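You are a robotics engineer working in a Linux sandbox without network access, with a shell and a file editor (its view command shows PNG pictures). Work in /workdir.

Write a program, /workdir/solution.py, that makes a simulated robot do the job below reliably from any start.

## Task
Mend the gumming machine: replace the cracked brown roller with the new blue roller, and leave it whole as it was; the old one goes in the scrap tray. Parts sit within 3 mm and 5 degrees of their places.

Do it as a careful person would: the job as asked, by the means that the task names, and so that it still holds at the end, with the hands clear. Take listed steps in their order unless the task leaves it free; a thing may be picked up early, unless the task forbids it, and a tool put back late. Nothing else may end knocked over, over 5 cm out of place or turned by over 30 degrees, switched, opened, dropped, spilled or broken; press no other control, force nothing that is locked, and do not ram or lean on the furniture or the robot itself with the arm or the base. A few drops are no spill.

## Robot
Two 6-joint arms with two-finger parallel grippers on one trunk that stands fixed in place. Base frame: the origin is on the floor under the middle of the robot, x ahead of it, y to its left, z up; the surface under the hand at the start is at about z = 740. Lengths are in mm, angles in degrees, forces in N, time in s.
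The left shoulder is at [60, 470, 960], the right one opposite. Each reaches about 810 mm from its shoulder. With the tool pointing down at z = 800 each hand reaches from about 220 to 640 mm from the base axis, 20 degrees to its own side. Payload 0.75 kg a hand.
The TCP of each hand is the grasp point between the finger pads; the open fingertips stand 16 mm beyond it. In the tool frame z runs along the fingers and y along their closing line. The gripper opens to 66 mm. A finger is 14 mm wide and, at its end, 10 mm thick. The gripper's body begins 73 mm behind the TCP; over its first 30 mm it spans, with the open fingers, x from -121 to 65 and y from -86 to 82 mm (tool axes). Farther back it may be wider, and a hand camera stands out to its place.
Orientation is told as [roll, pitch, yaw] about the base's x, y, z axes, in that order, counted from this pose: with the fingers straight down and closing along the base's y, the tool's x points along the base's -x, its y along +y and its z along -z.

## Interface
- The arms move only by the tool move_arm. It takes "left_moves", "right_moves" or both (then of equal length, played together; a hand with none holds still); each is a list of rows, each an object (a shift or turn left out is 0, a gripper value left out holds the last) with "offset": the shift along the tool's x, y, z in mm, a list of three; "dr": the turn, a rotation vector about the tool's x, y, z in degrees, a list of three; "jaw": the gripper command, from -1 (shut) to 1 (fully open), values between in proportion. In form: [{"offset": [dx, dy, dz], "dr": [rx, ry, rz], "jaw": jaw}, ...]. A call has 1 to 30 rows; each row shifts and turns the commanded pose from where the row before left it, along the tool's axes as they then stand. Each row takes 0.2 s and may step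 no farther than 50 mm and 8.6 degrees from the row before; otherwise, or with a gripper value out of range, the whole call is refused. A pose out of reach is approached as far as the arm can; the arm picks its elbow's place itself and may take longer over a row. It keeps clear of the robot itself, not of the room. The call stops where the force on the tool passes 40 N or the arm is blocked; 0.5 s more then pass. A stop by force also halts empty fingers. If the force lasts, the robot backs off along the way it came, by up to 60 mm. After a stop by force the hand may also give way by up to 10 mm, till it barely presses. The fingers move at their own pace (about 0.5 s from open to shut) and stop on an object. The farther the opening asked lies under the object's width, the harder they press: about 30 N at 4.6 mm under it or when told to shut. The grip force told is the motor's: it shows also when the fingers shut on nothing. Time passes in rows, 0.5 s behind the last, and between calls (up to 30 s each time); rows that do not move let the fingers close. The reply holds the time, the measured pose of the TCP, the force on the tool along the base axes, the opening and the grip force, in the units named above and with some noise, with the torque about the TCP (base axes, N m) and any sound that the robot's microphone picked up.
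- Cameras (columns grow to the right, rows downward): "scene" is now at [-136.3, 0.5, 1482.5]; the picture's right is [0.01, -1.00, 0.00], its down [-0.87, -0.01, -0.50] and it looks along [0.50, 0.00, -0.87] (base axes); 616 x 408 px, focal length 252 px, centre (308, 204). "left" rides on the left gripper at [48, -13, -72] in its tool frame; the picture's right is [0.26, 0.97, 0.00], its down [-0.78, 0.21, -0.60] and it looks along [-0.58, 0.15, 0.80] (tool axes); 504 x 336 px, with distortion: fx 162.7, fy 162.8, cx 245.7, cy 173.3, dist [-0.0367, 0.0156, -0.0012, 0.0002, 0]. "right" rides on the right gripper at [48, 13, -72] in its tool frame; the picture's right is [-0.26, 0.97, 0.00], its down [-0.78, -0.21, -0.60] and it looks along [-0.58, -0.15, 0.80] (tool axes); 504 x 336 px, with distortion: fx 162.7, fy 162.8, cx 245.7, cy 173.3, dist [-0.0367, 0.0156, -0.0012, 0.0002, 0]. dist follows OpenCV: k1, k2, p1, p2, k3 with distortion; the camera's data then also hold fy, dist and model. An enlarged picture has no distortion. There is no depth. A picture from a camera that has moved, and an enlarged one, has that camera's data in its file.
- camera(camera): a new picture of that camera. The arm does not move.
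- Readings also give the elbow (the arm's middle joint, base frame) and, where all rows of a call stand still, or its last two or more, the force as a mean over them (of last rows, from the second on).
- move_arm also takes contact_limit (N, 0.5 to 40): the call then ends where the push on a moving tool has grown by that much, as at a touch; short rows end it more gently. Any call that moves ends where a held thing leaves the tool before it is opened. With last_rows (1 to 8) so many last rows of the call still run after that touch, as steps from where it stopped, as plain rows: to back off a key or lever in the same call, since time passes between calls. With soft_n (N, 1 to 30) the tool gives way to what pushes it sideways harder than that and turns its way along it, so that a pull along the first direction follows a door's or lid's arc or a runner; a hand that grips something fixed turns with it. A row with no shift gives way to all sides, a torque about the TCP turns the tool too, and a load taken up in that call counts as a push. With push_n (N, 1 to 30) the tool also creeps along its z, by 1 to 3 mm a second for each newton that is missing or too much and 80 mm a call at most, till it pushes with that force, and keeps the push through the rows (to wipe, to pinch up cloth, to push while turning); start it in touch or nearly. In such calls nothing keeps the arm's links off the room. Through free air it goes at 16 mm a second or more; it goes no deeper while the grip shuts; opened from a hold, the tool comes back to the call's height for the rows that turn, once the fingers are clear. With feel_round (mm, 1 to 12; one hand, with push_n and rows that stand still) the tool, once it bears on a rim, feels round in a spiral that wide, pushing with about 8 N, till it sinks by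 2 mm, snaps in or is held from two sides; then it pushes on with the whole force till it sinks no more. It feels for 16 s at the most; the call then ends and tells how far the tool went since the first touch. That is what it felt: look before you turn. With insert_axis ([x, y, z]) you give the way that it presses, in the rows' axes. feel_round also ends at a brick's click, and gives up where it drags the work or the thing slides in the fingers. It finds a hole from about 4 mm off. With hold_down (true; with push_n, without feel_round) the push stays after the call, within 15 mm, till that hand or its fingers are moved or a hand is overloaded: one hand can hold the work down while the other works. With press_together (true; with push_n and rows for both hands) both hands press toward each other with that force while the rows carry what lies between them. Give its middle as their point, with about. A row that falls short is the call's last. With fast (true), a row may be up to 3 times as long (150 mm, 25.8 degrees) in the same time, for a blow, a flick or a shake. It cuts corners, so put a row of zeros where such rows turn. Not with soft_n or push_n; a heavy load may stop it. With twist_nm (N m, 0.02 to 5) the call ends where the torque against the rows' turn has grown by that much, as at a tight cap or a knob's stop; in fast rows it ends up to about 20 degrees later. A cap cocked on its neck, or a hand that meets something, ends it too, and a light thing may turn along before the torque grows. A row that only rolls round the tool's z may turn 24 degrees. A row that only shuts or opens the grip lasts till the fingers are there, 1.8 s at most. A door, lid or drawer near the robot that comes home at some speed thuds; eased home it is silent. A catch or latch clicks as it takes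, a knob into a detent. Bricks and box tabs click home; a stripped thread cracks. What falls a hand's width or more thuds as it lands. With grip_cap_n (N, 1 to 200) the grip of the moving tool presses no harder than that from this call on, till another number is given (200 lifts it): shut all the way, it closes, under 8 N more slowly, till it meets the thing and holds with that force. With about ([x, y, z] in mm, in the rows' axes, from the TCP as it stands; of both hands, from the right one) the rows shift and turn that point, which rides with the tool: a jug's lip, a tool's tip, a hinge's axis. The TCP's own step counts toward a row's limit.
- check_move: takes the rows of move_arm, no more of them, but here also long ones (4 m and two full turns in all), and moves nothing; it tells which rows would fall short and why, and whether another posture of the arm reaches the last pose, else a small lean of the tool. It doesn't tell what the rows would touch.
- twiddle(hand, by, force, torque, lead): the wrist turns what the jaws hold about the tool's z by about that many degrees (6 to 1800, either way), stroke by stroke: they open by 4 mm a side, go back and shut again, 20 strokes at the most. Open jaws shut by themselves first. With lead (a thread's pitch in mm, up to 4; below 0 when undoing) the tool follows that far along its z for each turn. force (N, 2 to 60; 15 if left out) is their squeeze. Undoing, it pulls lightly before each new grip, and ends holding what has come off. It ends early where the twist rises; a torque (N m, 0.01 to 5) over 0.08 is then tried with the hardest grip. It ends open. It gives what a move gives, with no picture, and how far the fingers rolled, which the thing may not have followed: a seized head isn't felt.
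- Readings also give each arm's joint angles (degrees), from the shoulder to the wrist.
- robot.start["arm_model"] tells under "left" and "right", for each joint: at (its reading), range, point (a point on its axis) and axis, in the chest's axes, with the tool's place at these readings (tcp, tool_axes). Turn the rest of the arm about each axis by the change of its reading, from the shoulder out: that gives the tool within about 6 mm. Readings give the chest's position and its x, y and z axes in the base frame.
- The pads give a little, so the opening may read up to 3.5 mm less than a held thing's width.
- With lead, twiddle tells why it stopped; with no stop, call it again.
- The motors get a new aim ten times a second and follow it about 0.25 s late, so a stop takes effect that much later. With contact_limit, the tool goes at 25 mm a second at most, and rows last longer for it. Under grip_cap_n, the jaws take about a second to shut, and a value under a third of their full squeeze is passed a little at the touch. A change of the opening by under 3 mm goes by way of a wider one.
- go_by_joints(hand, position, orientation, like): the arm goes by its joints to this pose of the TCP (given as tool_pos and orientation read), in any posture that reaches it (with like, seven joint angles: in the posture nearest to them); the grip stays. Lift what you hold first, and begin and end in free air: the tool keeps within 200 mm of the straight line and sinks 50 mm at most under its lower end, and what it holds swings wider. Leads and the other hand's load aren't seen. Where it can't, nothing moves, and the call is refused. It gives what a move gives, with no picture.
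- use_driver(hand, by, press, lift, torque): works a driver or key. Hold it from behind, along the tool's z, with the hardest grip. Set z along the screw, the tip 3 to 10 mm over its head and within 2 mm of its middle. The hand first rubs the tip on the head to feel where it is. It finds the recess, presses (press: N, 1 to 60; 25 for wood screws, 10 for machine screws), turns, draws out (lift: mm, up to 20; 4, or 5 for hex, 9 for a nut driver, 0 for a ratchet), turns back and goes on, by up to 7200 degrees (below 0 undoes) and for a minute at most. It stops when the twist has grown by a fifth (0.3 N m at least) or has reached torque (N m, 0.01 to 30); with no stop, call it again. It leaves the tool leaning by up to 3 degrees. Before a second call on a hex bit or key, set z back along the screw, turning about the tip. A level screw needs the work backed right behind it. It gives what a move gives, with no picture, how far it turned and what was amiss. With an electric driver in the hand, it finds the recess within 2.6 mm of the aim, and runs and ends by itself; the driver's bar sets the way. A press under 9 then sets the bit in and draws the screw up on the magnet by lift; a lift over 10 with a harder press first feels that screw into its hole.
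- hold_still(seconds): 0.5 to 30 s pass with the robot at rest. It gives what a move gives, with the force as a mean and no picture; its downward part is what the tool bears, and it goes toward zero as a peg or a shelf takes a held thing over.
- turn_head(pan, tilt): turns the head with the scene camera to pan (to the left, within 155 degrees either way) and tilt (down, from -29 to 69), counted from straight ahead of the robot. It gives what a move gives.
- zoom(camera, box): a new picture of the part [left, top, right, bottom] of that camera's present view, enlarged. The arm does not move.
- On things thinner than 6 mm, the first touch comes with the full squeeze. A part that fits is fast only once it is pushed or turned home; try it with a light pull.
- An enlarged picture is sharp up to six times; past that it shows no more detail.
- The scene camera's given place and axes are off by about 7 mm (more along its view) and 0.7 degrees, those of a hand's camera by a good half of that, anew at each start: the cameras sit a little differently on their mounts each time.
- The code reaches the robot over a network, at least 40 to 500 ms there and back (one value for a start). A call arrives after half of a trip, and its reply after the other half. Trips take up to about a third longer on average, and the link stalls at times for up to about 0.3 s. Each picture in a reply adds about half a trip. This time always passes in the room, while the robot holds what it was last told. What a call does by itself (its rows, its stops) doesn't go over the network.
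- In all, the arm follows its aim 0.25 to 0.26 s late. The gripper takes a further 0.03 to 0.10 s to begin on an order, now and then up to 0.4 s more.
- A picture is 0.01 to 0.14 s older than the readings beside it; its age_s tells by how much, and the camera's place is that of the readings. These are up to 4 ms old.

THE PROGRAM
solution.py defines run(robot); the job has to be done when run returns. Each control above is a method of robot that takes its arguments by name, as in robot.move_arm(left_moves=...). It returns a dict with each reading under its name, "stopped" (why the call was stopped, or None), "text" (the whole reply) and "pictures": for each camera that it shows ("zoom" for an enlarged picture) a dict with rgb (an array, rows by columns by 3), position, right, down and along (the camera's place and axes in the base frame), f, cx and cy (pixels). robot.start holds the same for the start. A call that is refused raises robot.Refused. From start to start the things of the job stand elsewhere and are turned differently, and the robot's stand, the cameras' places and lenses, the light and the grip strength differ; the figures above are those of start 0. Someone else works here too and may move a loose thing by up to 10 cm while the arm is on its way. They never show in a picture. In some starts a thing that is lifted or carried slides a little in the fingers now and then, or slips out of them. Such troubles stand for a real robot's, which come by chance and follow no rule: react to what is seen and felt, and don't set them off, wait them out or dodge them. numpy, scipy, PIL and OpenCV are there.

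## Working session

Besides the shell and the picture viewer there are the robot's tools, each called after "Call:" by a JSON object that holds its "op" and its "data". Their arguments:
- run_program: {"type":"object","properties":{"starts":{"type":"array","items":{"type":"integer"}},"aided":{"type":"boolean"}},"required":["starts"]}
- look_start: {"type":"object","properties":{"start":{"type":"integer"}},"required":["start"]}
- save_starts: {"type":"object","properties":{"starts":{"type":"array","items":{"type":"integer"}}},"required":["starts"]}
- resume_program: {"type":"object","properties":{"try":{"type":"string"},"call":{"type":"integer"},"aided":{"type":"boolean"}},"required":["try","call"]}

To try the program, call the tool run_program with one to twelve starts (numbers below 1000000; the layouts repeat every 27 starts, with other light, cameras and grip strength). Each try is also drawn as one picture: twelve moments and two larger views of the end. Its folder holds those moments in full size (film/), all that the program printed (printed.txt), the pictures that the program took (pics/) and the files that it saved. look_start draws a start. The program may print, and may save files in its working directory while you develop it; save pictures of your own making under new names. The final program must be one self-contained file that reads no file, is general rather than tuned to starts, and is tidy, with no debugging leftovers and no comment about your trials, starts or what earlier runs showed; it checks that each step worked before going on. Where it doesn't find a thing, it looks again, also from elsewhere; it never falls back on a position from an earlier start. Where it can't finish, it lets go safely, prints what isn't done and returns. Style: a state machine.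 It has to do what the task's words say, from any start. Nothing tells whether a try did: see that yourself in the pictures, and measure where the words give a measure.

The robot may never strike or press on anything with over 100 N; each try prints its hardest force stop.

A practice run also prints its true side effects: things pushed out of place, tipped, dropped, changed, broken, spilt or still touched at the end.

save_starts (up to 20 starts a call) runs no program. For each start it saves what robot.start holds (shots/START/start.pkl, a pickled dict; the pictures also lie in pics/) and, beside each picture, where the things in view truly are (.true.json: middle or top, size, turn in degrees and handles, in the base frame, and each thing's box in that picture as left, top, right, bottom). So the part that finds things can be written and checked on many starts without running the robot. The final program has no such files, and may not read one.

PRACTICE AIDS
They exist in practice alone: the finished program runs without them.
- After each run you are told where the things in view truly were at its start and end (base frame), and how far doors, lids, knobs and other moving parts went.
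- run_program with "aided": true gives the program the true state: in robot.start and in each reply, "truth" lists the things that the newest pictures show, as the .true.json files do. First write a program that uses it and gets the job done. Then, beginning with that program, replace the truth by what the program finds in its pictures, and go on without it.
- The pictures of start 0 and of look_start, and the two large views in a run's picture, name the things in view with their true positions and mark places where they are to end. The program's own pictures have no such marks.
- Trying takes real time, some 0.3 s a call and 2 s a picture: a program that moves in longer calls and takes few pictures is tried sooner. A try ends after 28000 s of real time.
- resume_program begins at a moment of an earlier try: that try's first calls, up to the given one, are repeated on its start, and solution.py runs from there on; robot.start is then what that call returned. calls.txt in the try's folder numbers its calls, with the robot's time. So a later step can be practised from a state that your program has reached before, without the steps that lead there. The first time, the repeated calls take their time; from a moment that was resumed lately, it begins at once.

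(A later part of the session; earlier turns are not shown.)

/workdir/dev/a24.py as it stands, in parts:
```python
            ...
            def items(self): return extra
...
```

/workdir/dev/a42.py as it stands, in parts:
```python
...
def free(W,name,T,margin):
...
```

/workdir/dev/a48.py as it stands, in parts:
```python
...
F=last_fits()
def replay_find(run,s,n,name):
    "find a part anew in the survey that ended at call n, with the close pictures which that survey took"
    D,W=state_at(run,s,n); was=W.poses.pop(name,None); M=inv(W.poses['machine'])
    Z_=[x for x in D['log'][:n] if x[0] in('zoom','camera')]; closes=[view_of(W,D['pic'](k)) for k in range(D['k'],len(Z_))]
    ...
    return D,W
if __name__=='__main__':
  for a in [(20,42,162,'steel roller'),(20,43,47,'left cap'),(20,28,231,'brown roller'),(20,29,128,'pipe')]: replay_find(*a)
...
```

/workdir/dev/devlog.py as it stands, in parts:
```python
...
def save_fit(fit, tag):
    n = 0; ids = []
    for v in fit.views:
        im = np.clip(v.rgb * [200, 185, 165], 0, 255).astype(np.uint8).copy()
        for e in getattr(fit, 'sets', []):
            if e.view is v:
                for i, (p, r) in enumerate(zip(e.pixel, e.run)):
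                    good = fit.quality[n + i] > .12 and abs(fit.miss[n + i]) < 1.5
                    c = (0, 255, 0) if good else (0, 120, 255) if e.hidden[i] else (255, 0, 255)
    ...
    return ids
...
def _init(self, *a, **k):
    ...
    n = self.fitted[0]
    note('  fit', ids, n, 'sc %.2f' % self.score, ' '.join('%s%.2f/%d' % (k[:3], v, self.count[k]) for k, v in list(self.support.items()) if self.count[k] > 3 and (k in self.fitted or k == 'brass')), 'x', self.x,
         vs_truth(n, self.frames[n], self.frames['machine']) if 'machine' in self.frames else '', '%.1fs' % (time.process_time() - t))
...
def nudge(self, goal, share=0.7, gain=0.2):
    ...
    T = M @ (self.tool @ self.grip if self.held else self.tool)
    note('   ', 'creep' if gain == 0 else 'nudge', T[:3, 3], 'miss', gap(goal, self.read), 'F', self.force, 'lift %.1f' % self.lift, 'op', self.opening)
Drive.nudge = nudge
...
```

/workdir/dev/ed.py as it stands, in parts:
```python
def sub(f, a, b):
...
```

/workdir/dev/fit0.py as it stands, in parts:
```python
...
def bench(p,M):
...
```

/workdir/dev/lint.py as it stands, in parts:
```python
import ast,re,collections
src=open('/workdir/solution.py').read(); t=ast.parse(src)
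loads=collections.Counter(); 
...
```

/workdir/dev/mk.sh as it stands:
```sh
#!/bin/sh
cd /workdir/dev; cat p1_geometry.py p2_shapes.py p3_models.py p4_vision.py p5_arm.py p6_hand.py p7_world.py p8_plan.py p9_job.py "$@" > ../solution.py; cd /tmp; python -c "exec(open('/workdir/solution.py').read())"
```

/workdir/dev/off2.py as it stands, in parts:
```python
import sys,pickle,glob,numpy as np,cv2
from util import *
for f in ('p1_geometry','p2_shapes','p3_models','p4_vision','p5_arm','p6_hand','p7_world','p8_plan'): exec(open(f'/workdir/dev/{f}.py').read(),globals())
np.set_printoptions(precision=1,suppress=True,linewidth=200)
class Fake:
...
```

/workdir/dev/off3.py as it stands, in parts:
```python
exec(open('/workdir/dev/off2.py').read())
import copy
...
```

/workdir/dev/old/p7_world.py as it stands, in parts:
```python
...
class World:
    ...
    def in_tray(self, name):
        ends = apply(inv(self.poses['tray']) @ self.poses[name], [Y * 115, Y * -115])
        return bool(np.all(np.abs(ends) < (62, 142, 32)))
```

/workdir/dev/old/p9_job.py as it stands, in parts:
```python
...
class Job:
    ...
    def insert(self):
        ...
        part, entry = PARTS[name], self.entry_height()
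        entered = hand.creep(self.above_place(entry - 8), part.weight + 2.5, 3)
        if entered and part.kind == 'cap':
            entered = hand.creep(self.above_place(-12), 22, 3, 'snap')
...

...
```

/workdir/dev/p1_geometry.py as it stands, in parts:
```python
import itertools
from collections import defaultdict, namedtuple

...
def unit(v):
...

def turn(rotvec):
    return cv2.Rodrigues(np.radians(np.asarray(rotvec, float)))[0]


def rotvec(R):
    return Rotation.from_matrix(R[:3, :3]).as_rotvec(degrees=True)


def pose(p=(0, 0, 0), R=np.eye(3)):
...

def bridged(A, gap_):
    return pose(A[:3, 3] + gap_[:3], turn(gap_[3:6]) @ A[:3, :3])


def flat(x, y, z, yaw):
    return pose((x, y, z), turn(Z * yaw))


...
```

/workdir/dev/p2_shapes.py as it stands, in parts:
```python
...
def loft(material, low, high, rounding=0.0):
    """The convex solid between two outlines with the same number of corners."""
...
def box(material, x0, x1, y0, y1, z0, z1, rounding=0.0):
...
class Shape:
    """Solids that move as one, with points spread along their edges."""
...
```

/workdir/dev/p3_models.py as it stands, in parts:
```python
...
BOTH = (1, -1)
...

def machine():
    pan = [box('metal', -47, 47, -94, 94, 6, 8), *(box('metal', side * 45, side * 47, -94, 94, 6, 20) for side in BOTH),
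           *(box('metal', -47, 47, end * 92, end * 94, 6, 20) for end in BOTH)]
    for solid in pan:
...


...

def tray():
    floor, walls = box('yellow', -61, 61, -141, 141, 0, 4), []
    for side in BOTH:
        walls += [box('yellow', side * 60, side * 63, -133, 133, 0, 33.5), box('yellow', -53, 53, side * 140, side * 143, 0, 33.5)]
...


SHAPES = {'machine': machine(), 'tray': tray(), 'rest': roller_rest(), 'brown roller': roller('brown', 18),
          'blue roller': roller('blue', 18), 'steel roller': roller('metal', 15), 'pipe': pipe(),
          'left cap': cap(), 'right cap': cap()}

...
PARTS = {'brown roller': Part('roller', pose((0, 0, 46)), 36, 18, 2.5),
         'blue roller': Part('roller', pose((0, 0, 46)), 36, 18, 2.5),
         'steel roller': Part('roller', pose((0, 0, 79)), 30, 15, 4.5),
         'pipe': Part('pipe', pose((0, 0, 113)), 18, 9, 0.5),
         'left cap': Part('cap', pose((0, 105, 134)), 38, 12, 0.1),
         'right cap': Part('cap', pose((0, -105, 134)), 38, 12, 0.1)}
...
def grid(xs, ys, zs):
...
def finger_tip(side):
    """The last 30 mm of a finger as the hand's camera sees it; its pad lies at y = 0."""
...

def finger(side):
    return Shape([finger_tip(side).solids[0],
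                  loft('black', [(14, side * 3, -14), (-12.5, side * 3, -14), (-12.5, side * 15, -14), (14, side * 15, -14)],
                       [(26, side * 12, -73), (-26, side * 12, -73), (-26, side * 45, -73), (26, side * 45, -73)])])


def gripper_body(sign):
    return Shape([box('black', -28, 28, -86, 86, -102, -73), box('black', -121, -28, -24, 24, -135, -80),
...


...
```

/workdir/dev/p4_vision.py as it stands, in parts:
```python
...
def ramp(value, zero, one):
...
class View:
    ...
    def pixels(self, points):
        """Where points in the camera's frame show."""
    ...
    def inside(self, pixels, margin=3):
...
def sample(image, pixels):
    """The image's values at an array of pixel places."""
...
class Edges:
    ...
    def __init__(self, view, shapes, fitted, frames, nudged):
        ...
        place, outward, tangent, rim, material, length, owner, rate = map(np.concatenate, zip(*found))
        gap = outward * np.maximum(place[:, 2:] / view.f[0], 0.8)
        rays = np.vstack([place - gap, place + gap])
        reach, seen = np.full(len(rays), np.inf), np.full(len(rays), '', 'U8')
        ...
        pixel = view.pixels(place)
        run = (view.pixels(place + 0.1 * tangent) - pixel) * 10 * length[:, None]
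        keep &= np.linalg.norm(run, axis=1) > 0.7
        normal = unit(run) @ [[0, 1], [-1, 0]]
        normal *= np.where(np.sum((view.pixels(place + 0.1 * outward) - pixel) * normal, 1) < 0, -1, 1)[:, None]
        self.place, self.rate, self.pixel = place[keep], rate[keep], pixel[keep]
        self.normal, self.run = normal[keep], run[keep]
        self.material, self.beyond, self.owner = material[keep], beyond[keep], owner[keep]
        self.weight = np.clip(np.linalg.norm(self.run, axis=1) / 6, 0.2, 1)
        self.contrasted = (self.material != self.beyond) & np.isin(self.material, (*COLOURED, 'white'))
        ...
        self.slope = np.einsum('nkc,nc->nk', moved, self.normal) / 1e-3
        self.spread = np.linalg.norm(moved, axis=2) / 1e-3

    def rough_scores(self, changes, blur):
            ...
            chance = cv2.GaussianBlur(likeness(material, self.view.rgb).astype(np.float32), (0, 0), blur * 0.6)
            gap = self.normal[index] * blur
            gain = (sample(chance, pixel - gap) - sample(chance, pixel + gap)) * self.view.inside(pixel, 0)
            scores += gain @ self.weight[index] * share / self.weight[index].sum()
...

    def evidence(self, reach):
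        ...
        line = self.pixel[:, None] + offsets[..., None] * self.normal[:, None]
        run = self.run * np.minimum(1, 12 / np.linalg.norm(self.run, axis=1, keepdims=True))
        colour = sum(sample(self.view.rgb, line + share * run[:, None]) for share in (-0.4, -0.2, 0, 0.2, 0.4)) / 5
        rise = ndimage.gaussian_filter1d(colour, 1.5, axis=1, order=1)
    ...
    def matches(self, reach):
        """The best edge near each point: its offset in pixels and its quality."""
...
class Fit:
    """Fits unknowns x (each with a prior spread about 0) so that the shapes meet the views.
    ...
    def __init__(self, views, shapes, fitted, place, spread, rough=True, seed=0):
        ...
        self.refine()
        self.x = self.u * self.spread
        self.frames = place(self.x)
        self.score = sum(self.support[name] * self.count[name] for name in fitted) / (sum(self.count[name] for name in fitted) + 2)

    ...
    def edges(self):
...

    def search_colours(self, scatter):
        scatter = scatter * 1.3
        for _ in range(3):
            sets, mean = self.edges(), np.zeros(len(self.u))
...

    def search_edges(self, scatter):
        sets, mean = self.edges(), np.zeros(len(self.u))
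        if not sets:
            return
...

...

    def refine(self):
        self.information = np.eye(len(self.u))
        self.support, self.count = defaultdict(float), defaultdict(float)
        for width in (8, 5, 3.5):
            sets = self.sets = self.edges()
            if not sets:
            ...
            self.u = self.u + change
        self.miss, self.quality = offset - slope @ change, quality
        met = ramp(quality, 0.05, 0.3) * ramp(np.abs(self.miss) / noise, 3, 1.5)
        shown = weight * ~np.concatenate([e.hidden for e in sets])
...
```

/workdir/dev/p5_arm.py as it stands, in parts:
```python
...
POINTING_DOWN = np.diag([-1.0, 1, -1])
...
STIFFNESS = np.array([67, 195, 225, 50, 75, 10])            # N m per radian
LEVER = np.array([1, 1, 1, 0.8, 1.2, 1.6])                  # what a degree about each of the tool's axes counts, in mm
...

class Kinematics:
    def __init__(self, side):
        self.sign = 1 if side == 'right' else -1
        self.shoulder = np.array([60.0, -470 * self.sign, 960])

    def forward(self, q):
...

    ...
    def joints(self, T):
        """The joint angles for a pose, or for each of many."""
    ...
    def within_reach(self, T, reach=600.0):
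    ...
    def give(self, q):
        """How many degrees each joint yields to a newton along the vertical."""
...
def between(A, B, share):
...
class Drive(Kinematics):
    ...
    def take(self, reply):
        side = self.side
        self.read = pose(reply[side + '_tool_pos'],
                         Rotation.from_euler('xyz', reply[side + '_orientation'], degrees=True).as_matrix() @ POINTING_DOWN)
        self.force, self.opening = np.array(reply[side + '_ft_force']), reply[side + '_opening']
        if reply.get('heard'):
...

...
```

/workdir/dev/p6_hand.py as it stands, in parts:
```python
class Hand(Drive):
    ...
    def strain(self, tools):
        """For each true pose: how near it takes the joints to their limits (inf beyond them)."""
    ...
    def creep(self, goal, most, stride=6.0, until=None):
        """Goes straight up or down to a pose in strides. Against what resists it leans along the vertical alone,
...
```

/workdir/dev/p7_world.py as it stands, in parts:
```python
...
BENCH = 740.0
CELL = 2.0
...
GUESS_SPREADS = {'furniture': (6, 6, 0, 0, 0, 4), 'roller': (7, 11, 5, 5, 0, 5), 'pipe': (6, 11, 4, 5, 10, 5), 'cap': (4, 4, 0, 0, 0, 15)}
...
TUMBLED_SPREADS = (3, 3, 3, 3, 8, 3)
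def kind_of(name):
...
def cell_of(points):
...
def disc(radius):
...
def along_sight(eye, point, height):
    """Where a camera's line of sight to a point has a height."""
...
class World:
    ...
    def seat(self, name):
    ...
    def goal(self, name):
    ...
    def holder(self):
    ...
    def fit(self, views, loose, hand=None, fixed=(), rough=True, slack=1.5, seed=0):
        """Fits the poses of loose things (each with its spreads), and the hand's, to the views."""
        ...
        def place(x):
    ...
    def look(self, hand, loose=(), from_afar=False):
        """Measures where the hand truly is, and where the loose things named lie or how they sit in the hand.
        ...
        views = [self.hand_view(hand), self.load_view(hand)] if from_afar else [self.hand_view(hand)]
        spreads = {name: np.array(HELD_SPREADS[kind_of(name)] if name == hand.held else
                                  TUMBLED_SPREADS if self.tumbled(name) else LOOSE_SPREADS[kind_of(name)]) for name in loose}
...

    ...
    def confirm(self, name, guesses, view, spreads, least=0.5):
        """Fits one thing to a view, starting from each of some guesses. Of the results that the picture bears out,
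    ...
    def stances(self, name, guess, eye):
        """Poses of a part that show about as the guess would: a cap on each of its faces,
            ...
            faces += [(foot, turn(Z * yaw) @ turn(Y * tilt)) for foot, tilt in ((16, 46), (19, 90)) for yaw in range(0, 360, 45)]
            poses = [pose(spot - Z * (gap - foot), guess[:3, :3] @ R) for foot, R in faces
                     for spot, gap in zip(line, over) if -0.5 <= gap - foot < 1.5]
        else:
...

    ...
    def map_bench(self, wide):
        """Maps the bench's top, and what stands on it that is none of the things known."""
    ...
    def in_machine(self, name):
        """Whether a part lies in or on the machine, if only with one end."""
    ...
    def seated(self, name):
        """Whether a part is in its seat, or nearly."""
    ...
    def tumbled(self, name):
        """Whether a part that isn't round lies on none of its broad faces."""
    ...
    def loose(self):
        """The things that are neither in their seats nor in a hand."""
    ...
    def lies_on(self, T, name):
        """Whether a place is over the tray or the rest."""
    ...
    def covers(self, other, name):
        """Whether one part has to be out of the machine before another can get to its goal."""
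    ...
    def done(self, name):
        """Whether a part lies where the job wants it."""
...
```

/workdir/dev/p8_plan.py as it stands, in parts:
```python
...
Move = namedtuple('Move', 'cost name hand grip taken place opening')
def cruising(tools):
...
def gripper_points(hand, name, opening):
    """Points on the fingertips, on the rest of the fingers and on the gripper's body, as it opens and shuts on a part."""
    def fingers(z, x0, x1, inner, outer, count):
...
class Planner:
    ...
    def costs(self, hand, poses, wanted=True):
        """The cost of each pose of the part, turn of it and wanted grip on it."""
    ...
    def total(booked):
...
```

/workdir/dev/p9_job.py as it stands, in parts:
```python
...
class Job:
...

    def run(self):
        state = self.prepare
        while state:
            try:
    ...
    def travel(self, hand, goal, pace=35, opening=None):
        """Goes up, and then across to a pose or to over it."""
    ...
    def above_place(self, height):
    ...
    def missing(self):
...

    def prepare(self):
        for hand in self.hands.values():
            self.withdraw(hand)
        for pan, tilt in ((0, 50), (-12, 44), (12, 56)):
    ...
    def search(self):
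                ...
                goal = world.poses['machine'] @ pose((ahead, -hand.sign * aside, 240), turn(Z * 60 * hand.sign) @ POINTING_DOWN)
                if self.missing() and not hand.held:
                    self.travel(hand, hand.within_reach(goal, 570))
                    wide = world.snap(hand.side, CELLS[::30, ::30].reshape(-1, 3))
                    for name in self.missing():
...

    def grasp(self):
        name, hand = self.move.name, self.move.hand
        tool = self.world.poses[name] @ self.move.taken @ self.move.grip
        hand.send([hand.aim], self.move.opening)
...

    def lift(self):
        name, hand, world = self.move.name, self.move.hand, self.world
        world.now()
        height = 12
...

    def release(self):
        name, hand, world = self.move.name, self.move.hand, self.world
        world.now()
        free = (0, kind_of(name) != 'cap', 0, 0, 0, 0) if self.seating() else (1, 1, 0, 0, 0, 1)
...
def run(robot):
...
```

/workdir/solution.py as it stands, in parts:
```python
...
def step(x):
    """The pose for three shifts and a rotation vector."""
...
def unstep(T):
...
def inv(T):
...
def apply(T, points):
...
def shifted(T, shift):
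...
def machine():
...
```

```bash
cd /workdir/dev; mkdir -p ../backup; cp p?_*.py ../backup/; python - <<'E'
from ed import *
sub('p1_geometry.py',"""def turn(rotvec):
    return cv2.Rodrigues(np.radians(np.asarray(rotvec, float)))[0]""","""def turn(vector):
    \"\"\"The rotation matrix for a rotation vector.\"\"\"
    return cv2.Rodrigues(np.radians(np.asarray(vector, float)))[0]""")
sub('p1_geometry.py',"""def bridged(A, gap_):
    return pose(A[:3, 3] + gap_[:3], turn(gap_[3:6]) @ A[:3, :3])""","""def bridged(A, change):
    \"\"\"The pose that lies a gap away from another.\"\"\"
    return pose(A[:3, 3] + change[:3], turn(change[3:6]) @ A[:3, :3])""")
sub('p1_geometry.py',"""def flat(x, y, z, yaw):
""","""def flat(x, y, z, yaw):
    \"\"\"The pose of a thing that lies level.\"\"\"
""")
sub('p1_geometry.py',"""def rotvec(R):
""","""def rotvec(R):
    \"\"\"The rotation vector of a rotation matrix or of a pose.\"\"\"
""")
sub('p1_geometry.py',"import itertools\n",'''"""Mends the gumming machine.

The keeper caps, the gum pipe and the steel roller are taken out and laid aside, the brown roller goes into the
scrap tray, and then the blue roller, the steel roller, the pipe and the caps go in.

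Things are found by fitting models of them to the pictures (Fit, World). The same fits show where the hands truly
are, which the motors tell only roughly (Hand). Before each move a hand, a grip and a place are chosen that keep
clear of everything else (Planner). The state machine that does the job is at the end (Job).
"""

import itertools
''')
f='p4_vision.py'
sub(f,"""        gap = outward * np.maximum(place[:, 2:] / view.f[0], 0.8)
        rays = np.vstack([place - gap, place + gap])""","""        aside = outward * np.maximum(place[:, 2:] / view.f[0], 0.8)
        rays = np.vstack([place - aside, place + aside])""")
sub(f,"""        run = (view.pixels(place + 0.1 * tangent) - pixel) * 10 * length[:, None]
        keep &= np.linalg.norm(run, axis=1) > 0.7
        normal = unit(run) @ [[0, 1], [-1, 0]]""","""        span = (view.pixels(place + 0.1 * tangent) - pixel) * 10 * length[:, None]
        keep &= np.linalg.norm(span, axis=1) > 0.7
        normal = unit(span) @ [[0, 1], [-1, 0]]""")
sub(f,"self.normal, self.run = normal[keep], run[keep]","self.normal, self.span = normal[keep], span[keep]")
sub(f,"np.linalg.norm(self.run, axis=1) / 6","np.linalg.norm(self.span, axis=1) / 6")
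sub(f,"""        self.spread = np.linalg.norm(moved, axis=2) / 1e-3
""","")
sub(f,"""            gap = self.normal[index] * blur
            gain = (sample(chance, pixel - gap) - sample(chance, pixel + gap)) * self.view.inside(pixel, 0)""","""            aside = self.normal[index] * blur
            gain = (sample(chance, pixel - aside) - sample(chance, pixel + aside)) * self.view.inside(pixel, 0)""")
sub(f,"""        run = self.run * np.minimum(1, 12 / np.linalg.norm(self.run, axis=1, keepdims=True))
        colour = sum(sample(self.view.rgb, line + share * run[:, None]) for share in (-0.4, -0.2, 0, 0.2, 0.4)) / 5""","""        span = self.span * np.minimum(1, 12 / np.linalg.norm(self.span, axis=1, keepdims=True))
        colour = sum(sample(self.view.rgb, line + share * span[:, None]) for share in (-0.4, -0.2, 0, 0.2, 0.4)) / 5""")
sub(f,"sets = self.sets = self.edges()","sets = self.edges()")
sub(f,"""        self.miss, self.quality = offset - slope @ change, quality
        met = ramp(quality, 0.05, 0.3) * ramp(np.abs(self.miss) / noise, 3, 1.5)""","""        met = ramp(quality, 0.05, 0.3) * ramp(np.abs(offset - slope @ change) / noise, 3, 1.5)""")
sub(f,"""        self.x = self.u * self.spread
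        self.frames = place(self.x)
""","""        self.frames = self.place(self.u)
""")
sub(f,"""    def search_colours(self, scatter):
""","""    def search_colours(self, scatter):
        \"\"\"Finds the unknowns roughly, by the colours. Returns the scatter that is left.\"\"\"
""")
sub(f,"""    def search_edges(self, scatter):
""","""    def search_edges(self, scatter):
        \"\"\"Finds the unknowns more closely, by the edges within that scatter.\"\"\"
""")
sub(f,"""    def refine(self):
""","""    def refine(self):
        \"\"\"Fits the nearest edges by robust least squares, and counts how many of them are met.\"\"\"
""")
sub('p5_arm.py',"self.force, self.opening = np.array(reply[side + '_ft_force']), reply[side + '_opening']","self.opening = reply[side + '_opening']")
sub('p5_arm.py',"""class Kinematics:
""","""class Kinematics:
    \"\"\"How an arm's six joint angles and its tool's pose go together.\"\"\"

""")
sub('p7_world.py',"""            poses = [pose(spot - Z * (gap - foot), guess[:3, :3] @ R) for foot, R in faces
                     for spot, gap in zip(line, over) if -0.5 <= gap - foot < 1.5]""","""            poses = [pose(spot - Z * (height - foot), guess[:3, :3] @ R) for foot, R in faces
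                     for spot, height in zip(line, over) if -0.5 <= height - foot < 1.5]""")
f='p9_job.py'
sub(f,"""    def prepare(self):
""","""    def prepare(self):
        \"\"\"Clears the view and finds the machine, from several places of the head if need be.\"\"\"
""")
sub(f,"""    def grasp(self):
""","""    def grasp(self):
        \"\"\"Goes down to the part and shuts the fingers; their opening tells whether they hold it.\"\"\"
""")
sub(f,"""    def lift(self):
""","""    def lift(self):
        \"\"\"Draws the part gently off its place or out of the slots, and then takes it up.\"\"\"
""")
sub(f,"""    def release(self):
""","""    def release(self):
        \"\"\"Lets go and backs off. The survey that follows checks how the part lies.\"\"\"
""")
sub(f,"""    def run(self):
        state = self.prepare""","""    def run(self):
        \"\"\"Goes from state to state. A step that fails leads to recovery.\"\"\"
        state = self.prepare""")
f='devlog.py'
sub(f,"""        for e in getattr(fit, 'sets', []):
            if e.view is v:
                for i, (p, r) in enumerate(zip(e.pixel, e.run)):
                    good = fit.quality[n + i] > .12 and abs(fit.miss[n + i]) < 1.5""","""        for e in sets:
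            if e.view is v:
                miss, quality = e.matches(np.full(len(e.pixel), 3.5))
                for i, (p, r) in enumerate(zip(e.pixel, e.span)):
                    good = quality[i] > .12 and abs(miss[i]) < 1.5""")
sub(f,"    n = 0; ids = []\n","    n = 0; ids = []; sets = fit.edges()\n")
sub(f,"'x', self.x,","'x', self.u * self.spread,")
sub(f,"'F', self.force, ","")
E
grep -n "\.spread\b" p4_vision.py p7_world.py | cut -c1-120; ./mk.sh; python lint.py; cp ../solution.py /tmp/before_wrap.py; awk 'length>120 {print FILENAME":"FNR":"$0}' p?_*.py
```

```text
p4_vision.py:194:        self.spread = np.asarray(spread, float)
p4_vision.py:195:        self.place = lambda u: place(u * self.spread)
p4_vision.py:196:        self.u = np.zeros(len(self.spread))
no docstring: ['machine', 'tray', 'place']
p2_shapes.py:35:        normals, offsets = [*normals, *bevels], [*offsets, *(np.sum(bevels * [edge[0] for edge in edges], 1) + rounding)]
p2_shapes.py:84:            self.seam |= (self.material == solid.material) & self.crease & (inside(1, -1) | inside(-1, 1)) & ~inside(1, 1)
p3_models.py:36:        solids += [box('white', -14, 14, end * 91.5, end * 95.5, -9, 9), box('white', -11, 11, end * 97, end * 113, -9, 9)]
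p3_models.py:55:        walls += [box('yellow', side * 60, side * 63, -133, 133, 0, 33.5), box('yellow', -53, 53, side * 140, side * 143, 0, 33.5)]
p3_models.py:56:    corners = [loft('yellow', *[np.array([(62, 132, z), (63, 137, z), (57, 143, z), (52, 142, z)]) * (side, end, 1) for z in (0, 33.5)])
p3_models.py:61:        wall.edges = [e for e in wall.edges if np.linalg.norm(e[0] - e[1]) > 50 and np.any(np.abs(e[0][:2]) > (62, 142))]
p3_models.py:89:    """What tells a thing from afar: materials, each with its weight, points that show it and points beside that don't."""
p3_models.py:97:        return [(material, 1, grid(xs, ys, [z]), np.vstack([grid((-x - 22, x + 22), ys, [z]), grid(xs, (-y - 22, y + 22), [z])]))]
p3_models.py:99:        return [('red', 1, grid((-8, 8), (-3, 3), [4]), np.vstack([grid((-34, 34), [0], [4]), grid((-14, 14), (-28, 28), [4])]))]
p3_models.py:102:    body = (material, 0.7, grid([0], ys, [0]), np.vstack([grid((-beside, beside), ys, [0]), grid((-3, 3), (-132, 132), [0])]))
p3_models.py:117:                  loft('black', [(14, side * 3, -14), (-12.5, side * 3, -14), (-12.5, side * 15, -14), (14, side * 15, -14)],
p3_models.py:123:                  box('black', 42, 66, sign * 13 - 11, sign * 13 + 11, -90, -68), box('black', -32, 32, -32, 32, -230, -102)])
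p4_vision.py:48:        glare = (ramp(rgb.min(2), 0.9, 1.0) * ramp(blue / rgb.max(2).clip(0.1), 0.85, 0.95) * ramp(blue, 1.1, 1.25))[..., None]
p4_vision.py:204:        self.score = sum(self.support[name] * self.count[name] for name in fitted) / (sum(self.count[name] for name in fitted) + 2)
p5_arm.py:45:        roll, pitch, spin = np.arctan2(M[1, 2], M[0, 2]), np.arccos(np.clip(M[2, 2], -1, 1)), np.arctan2(M[2, 1], -M[2, 0])
p5_arm.py:46:        return np.degrees(np.stack([self.sign * waist, lift - crank, bend + crank, self.sign * roll, pitch, self.sign * spin], -1))
p5_arm.py:54:        levers = np.array([self.forward(q + d)[2, 3] - self.forward(q)[2, 3] for d in np.eye(6) * 0.1]) / np.radians(0.1)
p5_arm.py:80:                         Rotation.from_euler('xyz', reply[side + '_orientation'], degrees=True).as_matrix() @ POINTING_DOWN)
p5_arm.py:143:        slope = np.array([unstep(inv(self.read) @ self.forward(q + d)) for d in np.eye(6) * 0.1]).T * 10 * LEVER[:, None]
p6_hand.py:103:        return np.where(beyond, np.inf, 3 * ramp(elbow, 58, 30) ** 2 + 2 * ramp(pitch, 40, 20) + ramp(np.abs(spin), 120, 165))
p7_world.py:12:GUESS_SPREADS = {'furniture': (6, 6, 0, 0, 0, 4), 'roller': (7, 11, 5, 5, 0, 5), 'pipe': (6, 11, 4, 5, 10, 5), 'cap': (4, 4, 0, 0, 0, 15)}
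p7_world.py:13:LOOSE_SPREADS = {'furniture': (3, 3, 0, 0, 0, 1.5), 'roller': (3, 3, 3, 3, 0, 2), 'pipe': (3, 3, 1, 0.5, 0, 2), 'cap': (3, 3, 0.5, 0, 0, 6)}
p7_world.py:14:HELD_SPREADS = {'roller': (0.3, 2, 1.5, 2.5, 0, 0.3), 'pipe': (0.3, 2, 1.5, 2.5, 1, 0.3), 'cap': (0.4, 1.5, 1.5, 3, 0.7, 0.7)}
p7_world.py:35:    return eye[:3, 3] + (point - eye[:3, 3]) * (np.asarray(height)[..., None] - eye[2, 3]) / (point[..., 2:] - eye[2, 3])
p7_world.py:181:        fit = Fit([view], tips, list(tips), lambda x: {hand.side: step(x) @ hand.told_mount, **frames}, [4, 4, 4, 0.2, 0.2, 0.2])
p7_world.py:191:                                  TUMBLED_SPREADS if self.tumbled(name) else LOOSE_SPREADS[kind_of(name)]) for name in loose}
p7_world.py:192:        fixed = [n for n in self.poses if n not in loose and n != hand.held and (n in ('machine', 'rest') or self.in_machine(n))]
p7_world.py:195:            fits.append(self.fit(views, {n: s * slack for n, s in spreads.items()}, hand, fixed, True, 1.5 * slack, seed))
p7_world.py:243:        """Finds the machine with its parts in it. It stands level on the bench, which shows the scene camera's error."""
p7_world.py:263:        twin = any(np.linalg.norm(T[:3, 3] - fit.frames[name][:3, 3]) < 12 for other, T in self.poses.items() if other in PARTS and other != name)
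p7_world.py:287:        """A rod looks much the same when it is shifted along its axis. Tells whether a view shows that it is, and takes that up."""
p7_world.py:289:        fits = [Fit([view], shapes, [name], lambda x: {**frames, name: frames[name] @ pose(x + Y * shift)}, (0.5, 2, 0.5), False)
p7_world.py:320:            faces += [(foot, turn(Z * yaw) @ turn(Y * tilt)) for foot, tilt in ((16, 46), (19, 90)) for yaw in range(0, 360, 45)]
p7_world.py:327:            poses += [pose(spot, guess[:3, :3]) for spot in line[1:][clear[1:] & ~clear[:-1]] if spot[2] > guess[2, 3] + 15]
p7_world.py:336:            support = self.confirm(name, self.stances(name, guess, eye) if name in PARTS else [guess], close, GUESS_SPREADS[kind])
p7_world.py:350:        """Measures, if its ends show, how far along its axis a seated roller lies from where the intact machine had its own."""
p7_world.py:356:            points = seat[:3, 3] + along[..., None, None] * seat[:3, 1] - np.arange(9)[:, None] * down * np.sign(down[2])
p7_world.py:361:            self.poses[name] = shifted(self.poses[name], Y * (seat[1, 3] + shifts[np.argmax(match)] - self.poses[name][1, 3]))
p7_world.py:364:        """Measures whether a part that was just put into the machine is down in its seat. Tells whether it shows at all."""
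p7_world.py:367:        if free.frames[name][2, 3] > self.poses[name][2, 3] + 1 and free.support[name] > max(down.support[name] + 0.1, 0.4):
p7_world.py:383:        ends = [along_sight(eye, apply(self.poses[name], Y * 112 * end), BENCH + np.arange(6, 210, 1.5)) for end in BOTH]
p7_world.py:403:        by_machine = labels[cell_of(apply(self.poses['machine'], grid((-80, -70, 0, 160), np.arange(-170, 171, 10), [0])))]
p7_world.py:409:        strange = cv2.morphologyEx(1 - (bare | plain & self.bench | cv2.dilate(covered, disc(12))), cv2.MORPH_OPEN, disc(7))
p7_world.py:411:        tall = cv2.morphologyEx((1 - (bare | cv2.dilate(covered, disc(12)))) * behind, cv2.MORPH_OPEN, np.ones((80, 25), np.uint8))
p7_world.py:412:        self.clutter = np.maximum(30.0 * (strange & (cv2.erode(self.bench, disc(8)) | behind)), 270.0 * tall).astype(np.float32)
p7_world.py:430:        return name in PARTS and name in self.poses and np.linalg.norm(self.poses[name][:3, 3] - self.seat(name)[:3, 3]) < 5
p7_world.py:444:        return name in self.poses and bool(np.all(np.abs(apply(inv(self.poses[name]), T[:3, 3])[:2]) < SHAPES[name].corners.max(0)[:2]))
p7_world.py:459:            return bool(np.all(np.abs(apply(inv(self.poses['tray']) @ self.poses[name], [Y * 115, Y * -115])) < (62, 142, 32)))
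p8_plan.py:25:    """The tool's pose on a part: closing along the part's x, leaning along its y, the fingertips so far past its middle."""
p8_plan.py:38:        ways = [(pose(Z * 4), 0, 0), (pose(Z * 4), -4, 2), (pose(Z * 4), 4, 2), (pose(Z * 4, turn(Z * 90)), 0, 3), (pose(R=turn(Y * 90)), 0, 3)]
p8_plan.py:53:    """Points on the fingertips, on the rest of the fingers and on the gripper's body, as it opens and shuts on a part."""
p8_plan.py:55:        return grid((x0, x1), np.outer(BOTH, np.linspace(PARTS[name].width / 2 + inner, opening / 2 + outer, count)).ravel(), [z])
p8_plan.py:57:    shanks = np.vstack([fingers(-14, -13, 14, 3, 15, 3), fingers(-34, -17, 18, 6, 26, 4), fingers(-54, -22, 22, 9, 39, 5)])
p8_plan.py:60:                      grid((42, 66), hand.sign * 13 + np.array([-11, 11]), (-68, -90)), grid((-35, 35), (-35, 35), (-150, -220))])
p8_plan.py:66:    It leaves room for the moves booked for other parts, and can reckon without one of the things, or from another start.
p8_plan.py:71:        self.opening, self.clearances = PARTS[name].width + (9 if tight else 20), (1.5, 1.5, 3.5) if tight else (3.5, 3.5, 6)
p8_plan.py:73:        things = [(other, T) for other, T in world.poses.items() if other not in (name, without) and not world.covers(other, name)]
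p8_plan.py:85:        self.finishing = np.array([self.costs(hand, world.goal(name)[None])[0].min(0) for hand in self.hands]) + grip_costs
p8_plan.py:90:        """For each pose: how near the gripper comes to other things (inf if too near). Fingertips may graze the bench."""
p8_plan.py:92:        for points, raised, least, ample in zip(gripper_points(hand, self.name, self.opening), (4, 0, 0), self.clearances, (10, 12, 16)):
p8_plan.py:105:        cost = 0.02 * np.abs(lean + 8) + 0.07 * np.abs(roll) + np.maximum(hand.strain(tools), 0.5 * hand.strain(cruising(tools)))
p8_plan.py:111:        """The best move with a wanted grip to one of the places, each given with its cost and the cheapest first, or None.
p8_plan.py:119:            there = np.array([self.costs(hand, poses, np.isfinite(first[h]) | np.isfinite(second[h])) for h, hand in enumerate(self.hands)])
p8_plan.py:125:                best = Move(total.min(), self.name, self.hands[h], self.grips[grip], self.turns[np.argmin(self.taking[h, :, grip])],
p8_plan.py:144:        space = np.minimum(CELL * ndimage.distance_transform_edt((self.heights == 0) & (headroom > 2 * part.foot)), 0.6 * inland)
p8_plan.py:147:            reaches = [np.linalg.norm(middles - hand.shoulder, axis=1) for hand, cost in zip(self.hands, costs) if np.isfinite(cost).any()]
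p8_plan.py:152:            costs = 5 * ramp(margins, 28, 6) ** 2 + 0.01 * abs(yaw) + 0.004 * np.abs(middles[:, 1] - world.poses['machine'][1, 3])
p8_plan.py:154:            spots += [(cost + 6 * (part.kind == 'roller'), *middle, yaw) for cost, middle in zip(costs[margins > 6], middles[margins > 6])]
p8_plan.py:226:    neighbours = [part for part in world.loose() if part in PARTS and part != name and not world.done(part) and not world.holder()]
p9_job.py:95:        """Each hand's camera looks at its own fingers, for its place on the hand, and at the machine, for the arm's errors."""
p9_job.py:100:                    goal = world.poses['machine'] @ pose((-40, -hand.sign * aside, height), turn(Z * 90 * hand.sign) @ POINTING_DOWN)
p9_job.py:136:                goal = world.poses['machine'] @ pose((ahead, -hand.sign * aside, 240), turn(Z * 60 * hand.sign) @ POINTING_DOWN)
p9_job.py:163:        name = holder.held if holder else max(over, key=lambda other: round(world.poses[other][2, 3] / 10), default=task)
p9_job.py:268:        """Lowers a rod till it bears, or presses a cap till it clicks. What catches on the way is lifted for another try."""
p9_job.py:278:            home = hand.creep(self.above_place(entry - 8), part.weight + 2.5, 3) and hand.creep(self.above_place(7), part.weight + 6)
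```

```bash
cd /workdir/dev; cat > wrap1.py <<'E'
from ed import *
def line(f,start,new,count=1):
    L=open(f).read().split('\n'); i=[k for k,l in enumerate(L) if l.strip().startswith(start)]
    assert len(i)==1,(f,start,i); i=i[0]; ind=L[i][:len(L[i])-len(L[i].lstrip())]
    L[i:i+count]=[ind+l if l else '' for l in new.split('\n')]; open(f,'w').write('\n'.join(L))
f='p2_shapes.py'
line(f,"normals, offsets = [*normals, *bevels]","""normals = [*normals, *bevels]
offsets = [*offsets, *(np.sum(bevels * [edge[0] for edge in edges], 1) + rounding)]""")
line(f,"self.seam |=","""flush = (inside(1, -1) | inside(-1, 1)) & ~inside(1, 1)
self.seam |= (self.material == solid.material) & self.crease & flush""")
f='p3_models.py'
line(f,"solids += [box('white', -14","""solids += [box('white', -14, 14, end * 91.5, end * 95.5, -9, 9),
           box('white', -11, 11, end * 97, end * 113, -9, 9)]""")
line(f,"walls += [box(","""walls += [box('yellow', side * 60, side * 63, -133, 133, 0, 33.5),
          box('yellow', -53, 53, side * 140, side * 143, 0, 33.5)]""")
line(f,"corners = [loft('yellow'","""rings = np.array([[(62, 132, z), (63, 137, z), (57, 143, z), (52, 142, z)] for z in (0, 33.5)])
corners = [loft('yellow', *(rings * (side, end, 1))) for side, end in itertools.product(BOTH, BOTH)]""",2)
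line(f,"wall.edges = [e for","""wall.edges = [edge for edge in wall.edges
              if np.linalg.norm(edge[0] - edge[1]) > 50 and np.any(np.abs(edge[0][:2]) > (62, 142))]""")
line(f,'"""What tells a thing from afar','''"""What tells a thing from afar: materials, each with its weight, points that show it
and points beside that don't."""''')
line(f,"return [(material, 1, grid(xs","""around = np.vstack([grid((-x - 22, x + 22), ys, [z]), grid(xs, (-y - 22, y + 22), [z])])
return [(material, 1, grid(xs, ys, [z]), around)]""")
line(f,"return [('red', 1, grid((-8, 8)","""around = np.vstack([grid((-34, 34), [0], [4]), grid((-14, 14), (-28, 28), [4])])
return [('red', 1, grid((-8, 8), (-3, 3), [4]), around)]""")
line(f,"body = (material, 0.7","""around = np.vstack([grid((-beside, beside), ys, [0]), grid((-3, 3), (-132, 132), [0])])
body = (material, 0.7, grid([0], ys, [0]), around)""")
between(f,"def finger(side):","def gripper_body","""def finger(side):
    shank = loft('black', [(14, side * 3, -14), (-12.5, side * 3, -14), (-12.5, side * 15, -14), (14, side * 15, -14)],
                 [(26, side * 12, -73), (-26, side * 12, -73), (-26, side * 45, -73), (26, side * 45, -73)])
    return Shape([finger_tip(side).solids[0], shank])


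""")
line(f,"box('black', 42, 66, sign","""box('black', 42, 66, sign * 13 - 11, sign * 13 + 11, -90, -68),
box('black', -32, 32, -32, 32, -230, -102)])""")
sub(f,"def machine():\n",'def machine():\n    """The base, the gum pan and two slotted posts."""\n')
sub(f,"def tray():\n",'def tray():\n    """The scrap tray. Only the long outer edges of its walls show well."""\n')
f='p4_vision.py'
line(f,"glare = (ramp(rgb.min(2)","""white = ramp(rgb.min(2), 0.9, 1.0) * ramp(blue / rgb.max(2).clip(0.1), 0.85, 0.95)
glare = (white * ramp(blue, 1.1, 1.25))[..., None]""")
line(f,"self.score = sum(","""borne_out = sum(self.support[name] * self.count[name] for name in fitted)
self.score = borne_out / (sum(self.count[name] for name in fitted) + 2)""")
f='p5_arm.py'
line(f,"roll, pitch, spin = np.arctan2","""roll, spin = np.arctan2(M[1, 2], M[0, 2]), np.arctan2(M[2, 1], -M[2, 0])
pitch, s = np.arccos(np.clip(M[2, 2], -1, 1)), self.sign
return np.degrees(np.stack([s * waist, lift - crank, bend + crank, s * roll, pitch, s * spin], -1))""",2)
line(f,"levers = np.array([self.forward","""rises = np.array([self.forward(q + d)[2, 3] - self.forward(q)[2, 3] for d in np.eye(6) * 0.1])
return np.degrees(rises / np.radians(0.1) / 1000 / STIFFNESS)""",2)
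line(f,"self.read = pose(reply[side","""R = Rotation.from_euler('xyz', reply[side + '_orientation'], degrees=True).as_matrix()
self.read = pose(reply[side + '_tool_pos'], R @ POINTING_DOWN)""",2)
line(f,"slope = np.array([unstep(inv(self.read)","""slope = np.array([unstep(inv(self.read) @ self.forward(q + d)) for d in np.eye(6) * 0.1]).T
slope = slope * 10 * LEVER[:, None]""")
f='p6_hand.py'
line(f,"return np.where(beyond","""near = 3 * ramp(elbow, 58, 30) ** 2 + 2 * ramp(pitch, 40, 20) + ramp(np.abs(spin), 120, 165)
return np.where(beyond, np.inf, near)""")
f='p7_world.py'
line(f,"GUESS_SPREADS =","""GUESS_SPREADS = {'furniture': (6, 6, 0, 0, 0, 4), 'roller': (7, 11, 5, 5, 0, 5),
                 'pipe': (6, 11, 4, 5, 10, 5), 'cap': (4, 4, 0, 0, 0, 15)}
LOOSE_SPREADS = {'furniture': (3, 3, 0, 0, 0, 1.5), 'roller': (3, 3, 3, 3, 0, 2),
                 'pipe': (3, 3, 1, 0.5, 0, 2), 'cap': (3, 3, 0.5, 0, 0, 6)}
HELD_SPREADS = {'roller': (0.3, 2, 1.5, 2.5, 0, 0.3), 'pipe': (0.3, 2, 1.5, 2.5, 1, 0.3),
                'cap': (0.4, 1.5, 1.5, 3, 0.7, 0.7)}""",3)
line(f,"return eye[:3, 3] + (point","""rise = np.asarray(height)[..., None] - eye[2, 3]
return eye[:3, 3] + (point - eye[:3, 3]) * rise / (point[..., 2:] - eye[2, 3])""")
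line(f,"fit = Fit([view], tips","""fit = Fit([view], tips, list(tips), lambda x: {hand.side: step(x) @ hand.told_mount, **frames},
          [4, 4, 4, 0.2, 0.2, 0.2])""")
line(f,"spreads = {name: np.array(HELD","""spreads = {name: HELD_SPREADS[kind_of(name)] if name == hand.held else
           TUMBLED_SPREADS if self.tumbled(name) else LOOSE_SPREADS[kind_of(name)] for name in loose}
fixed = [name for name in self.poses
         if name not in (*loose, hand.held) and (name in ('machine', 'rest') or self.in_machine(name))]""",3)
line(f,"fits.append(self.fit(views","""wider = {name: np.multiply(spread, slack) for name, spread in spreads.items()}
fits.append(self.fit(views, wider, hand, fixed, True, 1.5 * slack, seed))""")
line(f,'"""Finds the machine with its parts','''"""Finds the machine with its parts in it. It stands level on the bench,
which shows the scene camera's error."""''')
line(f,"twin = any(","""twin = any(np.linalg.norm(T[:3, 3] - fit.frames[name][:3, 3]) < 12
           for other, T in self.poses.items() if other in PARTS and other != name)""")
line(f,'"""A rod looks much the same','''"""A rod looks much the same when it is shifted along its axis.
Tells whether a view shows that it is, and takes that up."""''')
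line(f,"fits = [Fit([view], shapes, [name]","""fits = [Fit([view], shapes, [name], lambda x: {**frames, name: frames[name] @ pose(x + Y * shift)},
            (0.5, 2, 0.5), False) for shift in sorted(range(-105, 106, 7), key=abs)]""",2)
line(f,"faces += [(foot","""faces += [(foot, turn(Z * yaw) @ turn(Y * tilt))
          for foot, tilt in ((16, 46), (19, 90)) for yaw in range(0, 360, 45)]""")
line(f,"poses += [pose(spot, guess","""on_top = line[1:][clear[1:] & ~clear[:-1]]
poses += [pose(spot, guess[:3, :3]) for spot in on_top if spot[2] > guess[2, 3] + 15]""")
line(f,"support = self.confirm(name, self.stances","""stances = self.stances(name, guess, eye) if name in PARTS else [guess]
support = self.confirm(name, stances, close, GUESS_SPREADS[kind])""")
line(f,'"""Measures, if its ends show','''"""Measures, if its ends show, how far along its axis a seated roller lies
from where the intact machine had its own."""''')
line(f,"points = seat[:3, 3] + along","""points = seat[:3, 3] + along[..., None, None] * seat[:3, 1]
points = points - np.arange(9)[:, None] * down * np.sign(down[2])""")
line(f,"self.poses[name] = shifted(self.poses[name], Y * (seat","""found = seat[1, 3] + shifts[np.argmax(match)]
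self.poses[name] = shifted(self.poses[name], Y * (found - self.poses[name][1, 3]))""")
line(f,'"""Measures whether a part that was just','''"""Measures whether a part that was just put into the machine is down in its seat.
Tells whether it shows at all."""''')
line(f,"if free.frames[name][2, 3] >","""higher = free.frames[name][2, 3] > self.poses[name][2, 3] + 1
if higher and free.support[name] > max(down.support[name] + 0.1, 0.4):""")
line(f,"ends = [along_sight(eye","""heights = BENCH + np.arange(6, 210, 1.5)
ends = [along_sight(eye, apply(self.poses[name], Y * 112 * end), heights) for end in BOTH]""")
line(f,"by_machine = labels","""around = apply(self.poses['machine'], grid((-80, -70, 0, 160), np.arange(-170, 171, 10), [0]))
by_machine = labels[cell_of(around)]""")
line(f,"strange = cv2.morphologyEx","""known = bare | cv2.dilate(covered, disc(12))
strange = cv2.morphologyEx(1 - (known | plain & self.bench), cv2.MORPH_OPEN, disc(7))""")
line(f,"tall = cv2.morphologyEx","""low = strange & (cv2.erode(self.bench, disc(8)) | behind)
tall = cv2.morphologyEx((1 - known) * behind, cv2.MORPH_OPEN, np.ones((80, 25), np.uint8))
self.clutter = np.maximum(30.0 * low, 270.0 * tall).astype(np.float32)""",2)
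line(f,"return name in PARTS and name in self.poses and","""known = name in PARTS and name in self.poses
return known and np.linalg.norm(self.poses[name][:3, 3] - self.seat(name)[:3, 3]) < 5""")
line(f,"return name in self.poses and bool(np.all","""half = SHAPES[name].corners.max(0)[:2]
return name in self.poses and bool(np.all(np.abs(apply(inv(self.poses[name]), T[:3, 3])[:2]) < half))""")
line(f,"return bool(np.all(np.abs(apply(inv(self.poses['tray'])","""ends = apply(inv(self.poses['tray']) @ self.poses[name], [Y * 115, Y * -115])
return bool(np.all(np.abs(ends) < (62, 142, 32)))""")
f='p8_plan.py'
line(f,'"""The tool\'s pose on a part','''"""The tool's pose on a part: closing along the part's x, leaning along its y,
the fingertips so far past its middle."""''')
line(f,"ways = [(pose(Z * 4), 0, 0)","""ways = [(pose(Z * 4), 0, 0), (pose(Z * 4), -4, 2), (pose(Z * 4), 4, 2),
        (pose(Z * 4, turn(Z * 90)), 0, 3), (pose(R=turn(Y * 90)), 0, 3)]""")
line(f,'"""Points on the fingertips','''"""Points on the fingertips, on the rest of the fingers and on the gripper's body,
as it opens and shuts on a part."""''')
line(f,"return grid((x0, x1), np.outer","""ys = np.linspace(PARTS[name].width / 2 + inner, opening / 2 + outer, count)
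return grid((x0, x1), np.outer(BOTH, ys).ravel(), [z])""")
line(f,"shanks = np.vstack","""shanks = np.vstack([fingers(-14, -13, 14, 3, 15, 3), fingers(-34, -17, 18, 6, 26, 4),
                    fingers(-54, -22, 22, 9, 39, 5)])""")
line(f,"grid((42, 66), hand.sign","""grid((42, 66), hand.sign * 13 + np.array([-11, 11]), (-68, -90)),
grid((-35, 35), (-35, 35), (-150, -220))])""")
line(f,"It leaves room for the moves booked",'''It leaves room for the moves booked for other parts, and can reckon without one of the things, or with the
part lying elsewhere. Where room is tight, it opens the fingers less, comes nearer to things and makes do with
worse grips."""''',2)
line(f,"self.opening, self.clearances =","""self.opening = PARTS[name].width + (9 if tight else 20)
self.clearances = (1.5, 1.5, 3.5) if tight else (3.5, 3.5, 6)""")
line(f,"things = [(other, T)","""things = [(other, T) for other, T in world.poses.items()
          if other not in (name, without) and not world.covers(other, name)]""")
line(f,"self.finishing = np.array","""goal = world.goal(name)
self.finishing = np.array([self.costs(hand, goal[None])[0].min(0) for hand in self.hands]) + grip_costs""")
line(f,'"""For each pose: how near the gripper','''"""For each pose: how near the gripper comes to other things (inf if too near).
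Fingertips may graze the bench."""
cost, groups = np.zeros(len(tools)), gripper_points(hand, self.name, self.opening)
for points, raised, least, ample in zip(groups, (4, 0, 0), self.clearances, (10, 12, 16)):''',3)
line(f,"cost = 0.02 * np.abs(lean + 8)","""strain = np.maximum(hand.strain(tools), 0.5 * hand.strain(cruising(tools)))
cost = 0.02 * np.abs(lean + 8) + 0.07 * np.abs(roll) + strain""")
line(f,'"""The best move with a wanted grip','''"""The best move with a wanted grip to one of the places, or None. They are given with their costs, the
cheapest first. With onward, the place must allow for a second move to the part's goal."""''',2)
line(f,"there = np.array([self.costs","""there = np.array([self.costs(hand, poses, np.isfinite(first[h]) | np.isfinite(second[h]))
                  for h, hand in enumerate(self.hands)])""")
line(f,"best = Move(total.min()","""taken = self.turns[np.argmin(self.taking[h, :, grip])]
best = Move(total.min(), self.name, self.hands[h], self.grips[grip], taken,
            poses[place] @ self.turns[turned], self.opening)""",2)
line(f,"space = np.minimum(CELL","""free = (self.heights == 0) & (headroom > 2 * part.foot)
space = np.minimum(CELL * ndimage.distance_transform_edt(free), 0.6 * inland)""")
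line(f,"reaches = [np.linalg.norm","""reaches = [np.linalg.norm(middles - hand.shoulder, axis=1)
           for hand, cost in zip(self.hands, costs) if np.isfinite(cost).any()]""")
line(f,"costs = 5 * ramp(margins","""costs = 5 * ramp(margins, 28, 6) ** 2 + 0.01 * abs(yaw)
costs += 0.004 * np.abs(middles[:, 1] - world.poses['machine'][1, 3])""")
line(f,"spots += [(cost + 6 *","""spots += [(cost + 6 * (part.kind == 'roller'), *middle, yaw)
          for cost, middle in zip(costs[margins > 6], middles[margins > 6])]""")
line(f,"neighbours = [part","""neighbours = [part for part in world.loose()
              if part in PARTS and part != name and not world.done(part) and not world.holder()]""")
f='p9_job.py'
line(f,'"""Each hand\'s camera looks','''"""Each hand's camera looks at its own fingers, for its place on the hand,
and at the machine, for the arm's errors."""''')
line(f,"goal = world.poses['machine'] @ pose((-40","""station = pose((-40, -hand.sign * aside, height), turn(Z * 90 * hand.sign) @ POINTING_DOWN)
self.travel(hand, hand.within_reach(world.poses['machine'] @ station, 570), opening=66)""",2)
line(f,"goal = world.poses['machine'] @ pose((ahead","""if self.missing() and not hand.held:
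    station = pose((ahead, -hand.sign * aside, 240), turn(Z * 60 * hand.sign) @ POINTING_DOWN)
    self.travel(hand, hand.within_reach(world.poses['machine'] @ station, 570))""",3)
line(f,"name = holder.held if holder else","""topmost = max(over, key=lambda other: round(world.poses[other][2, 3] / 10), default=task)
name = holder.held if holder else topmost""")
line(f,'"""Lowers a rod till it bears','''"""Lowers a rod till it bears, or presses a cap till it clicks.
What catches on the way is lifted for another try."""''')
line(f,"home = hand.creep(self.above_place(entry - 8)","""entered = hand.creep(self.above_place(entry - 8), part.weight + 2.5, 3)
home = entered and hand.creep(self.above_place(7), part.weight + 6)""")
E
python wrap1.py && ./mk.sh && python lint.py; awk 'length>120 {print FILENAME":"FNR":"$0}' p?_*.py; wc ../solution.py
cat > cmp.py <<'E'
import numpy as np, pickle, re, sys, glob, json, copy
from PIL import Image
def build(path):
    G={}; src=open('/workdir/dev/off2.py').read(); 
    exec('import sys,pickle,glob,numpy as np,cv2\nfrom util import *',G); exec(open(path).read(),G)
    exec(src[src.index('np.set_printoptions'):],G)
    for f in ('off3.py','off4.py','a48.py'):
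        exec(open(f).read().split('\n',1)[1].split('if __name__')[0],G)
    return G
out=[]
for p in ('/tmp/before_wrap.py','/workdir/solution.py'):
    G=build(p); o=[]
    for n,s in {**G['SHAPES'],**G['FINGERS'],**G['BODIES']}.items(): o+=[s.point,s.corners,s.seam,*[q.offsets for q in s.solids]]
    for n in G['SHAPES']: o+=[a for m in G['marks'](n) for a in m[2:]]
    D,W=G['replay_find'](23,60,417,'pipe'); o.append(W.poses['pipe'])
    W.map_bench(D['wide']); o+=[W.clutter,W.bench]
    for n in ('pipe','left cap'):
        m=G['plan'](W,n,n=='pipe',{}); o+=[m.grip,m.place,m.cost]
    o+=[[W.done(n) for n in G['PARTS']],[W.seated(n) for n in G['PARTS']],W.lies_on(W.poses['brown roller'],'tray')]
    for k in (5,30,50):
        L=D['looks'][k]; W=G['restore'](D,L); h=W.hands[L['side']]; W.look(h,L['loose'],L['afar']); o+=[h.tool,h.give(h.joints(h.read))]
    out.append(o)
print(max(np.abs(np.array(a,float)-np.array(b,float)).max() for a,b in zip(*out)),len(out[0]))
E
time python cmp.py
```

```text
no docstring: ['place']
  2036  13135 107050 ../solution.py
23 60 417 pipe True [-87.8   4.7   8.6] tilt 0 was [-87.8   4.7   8.6] 0.89/171 brass 0.00/0 | 0.89/171 brass 0.00/0 | 0.89/171 brass 0.00/0 | 0.89/171 brass 0.00/0
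23 60 417 pipe True [-87.8   4.7   8.6] tilt 0 was [-87.8   4.7   8.6] 0.89/171 brass 0.00/0 | 0.89/171 brass 0.00/0 | 0.89/171 brass 0.00/0 | 0.89/171 brass 0.00/0
0.0 159
real	1m6.116s
user	0m57.301s
sys	0m9.395s
```

```bash
cd /workdir/dev; ./mk.sh devlog.py
```

```text
(no output)
```

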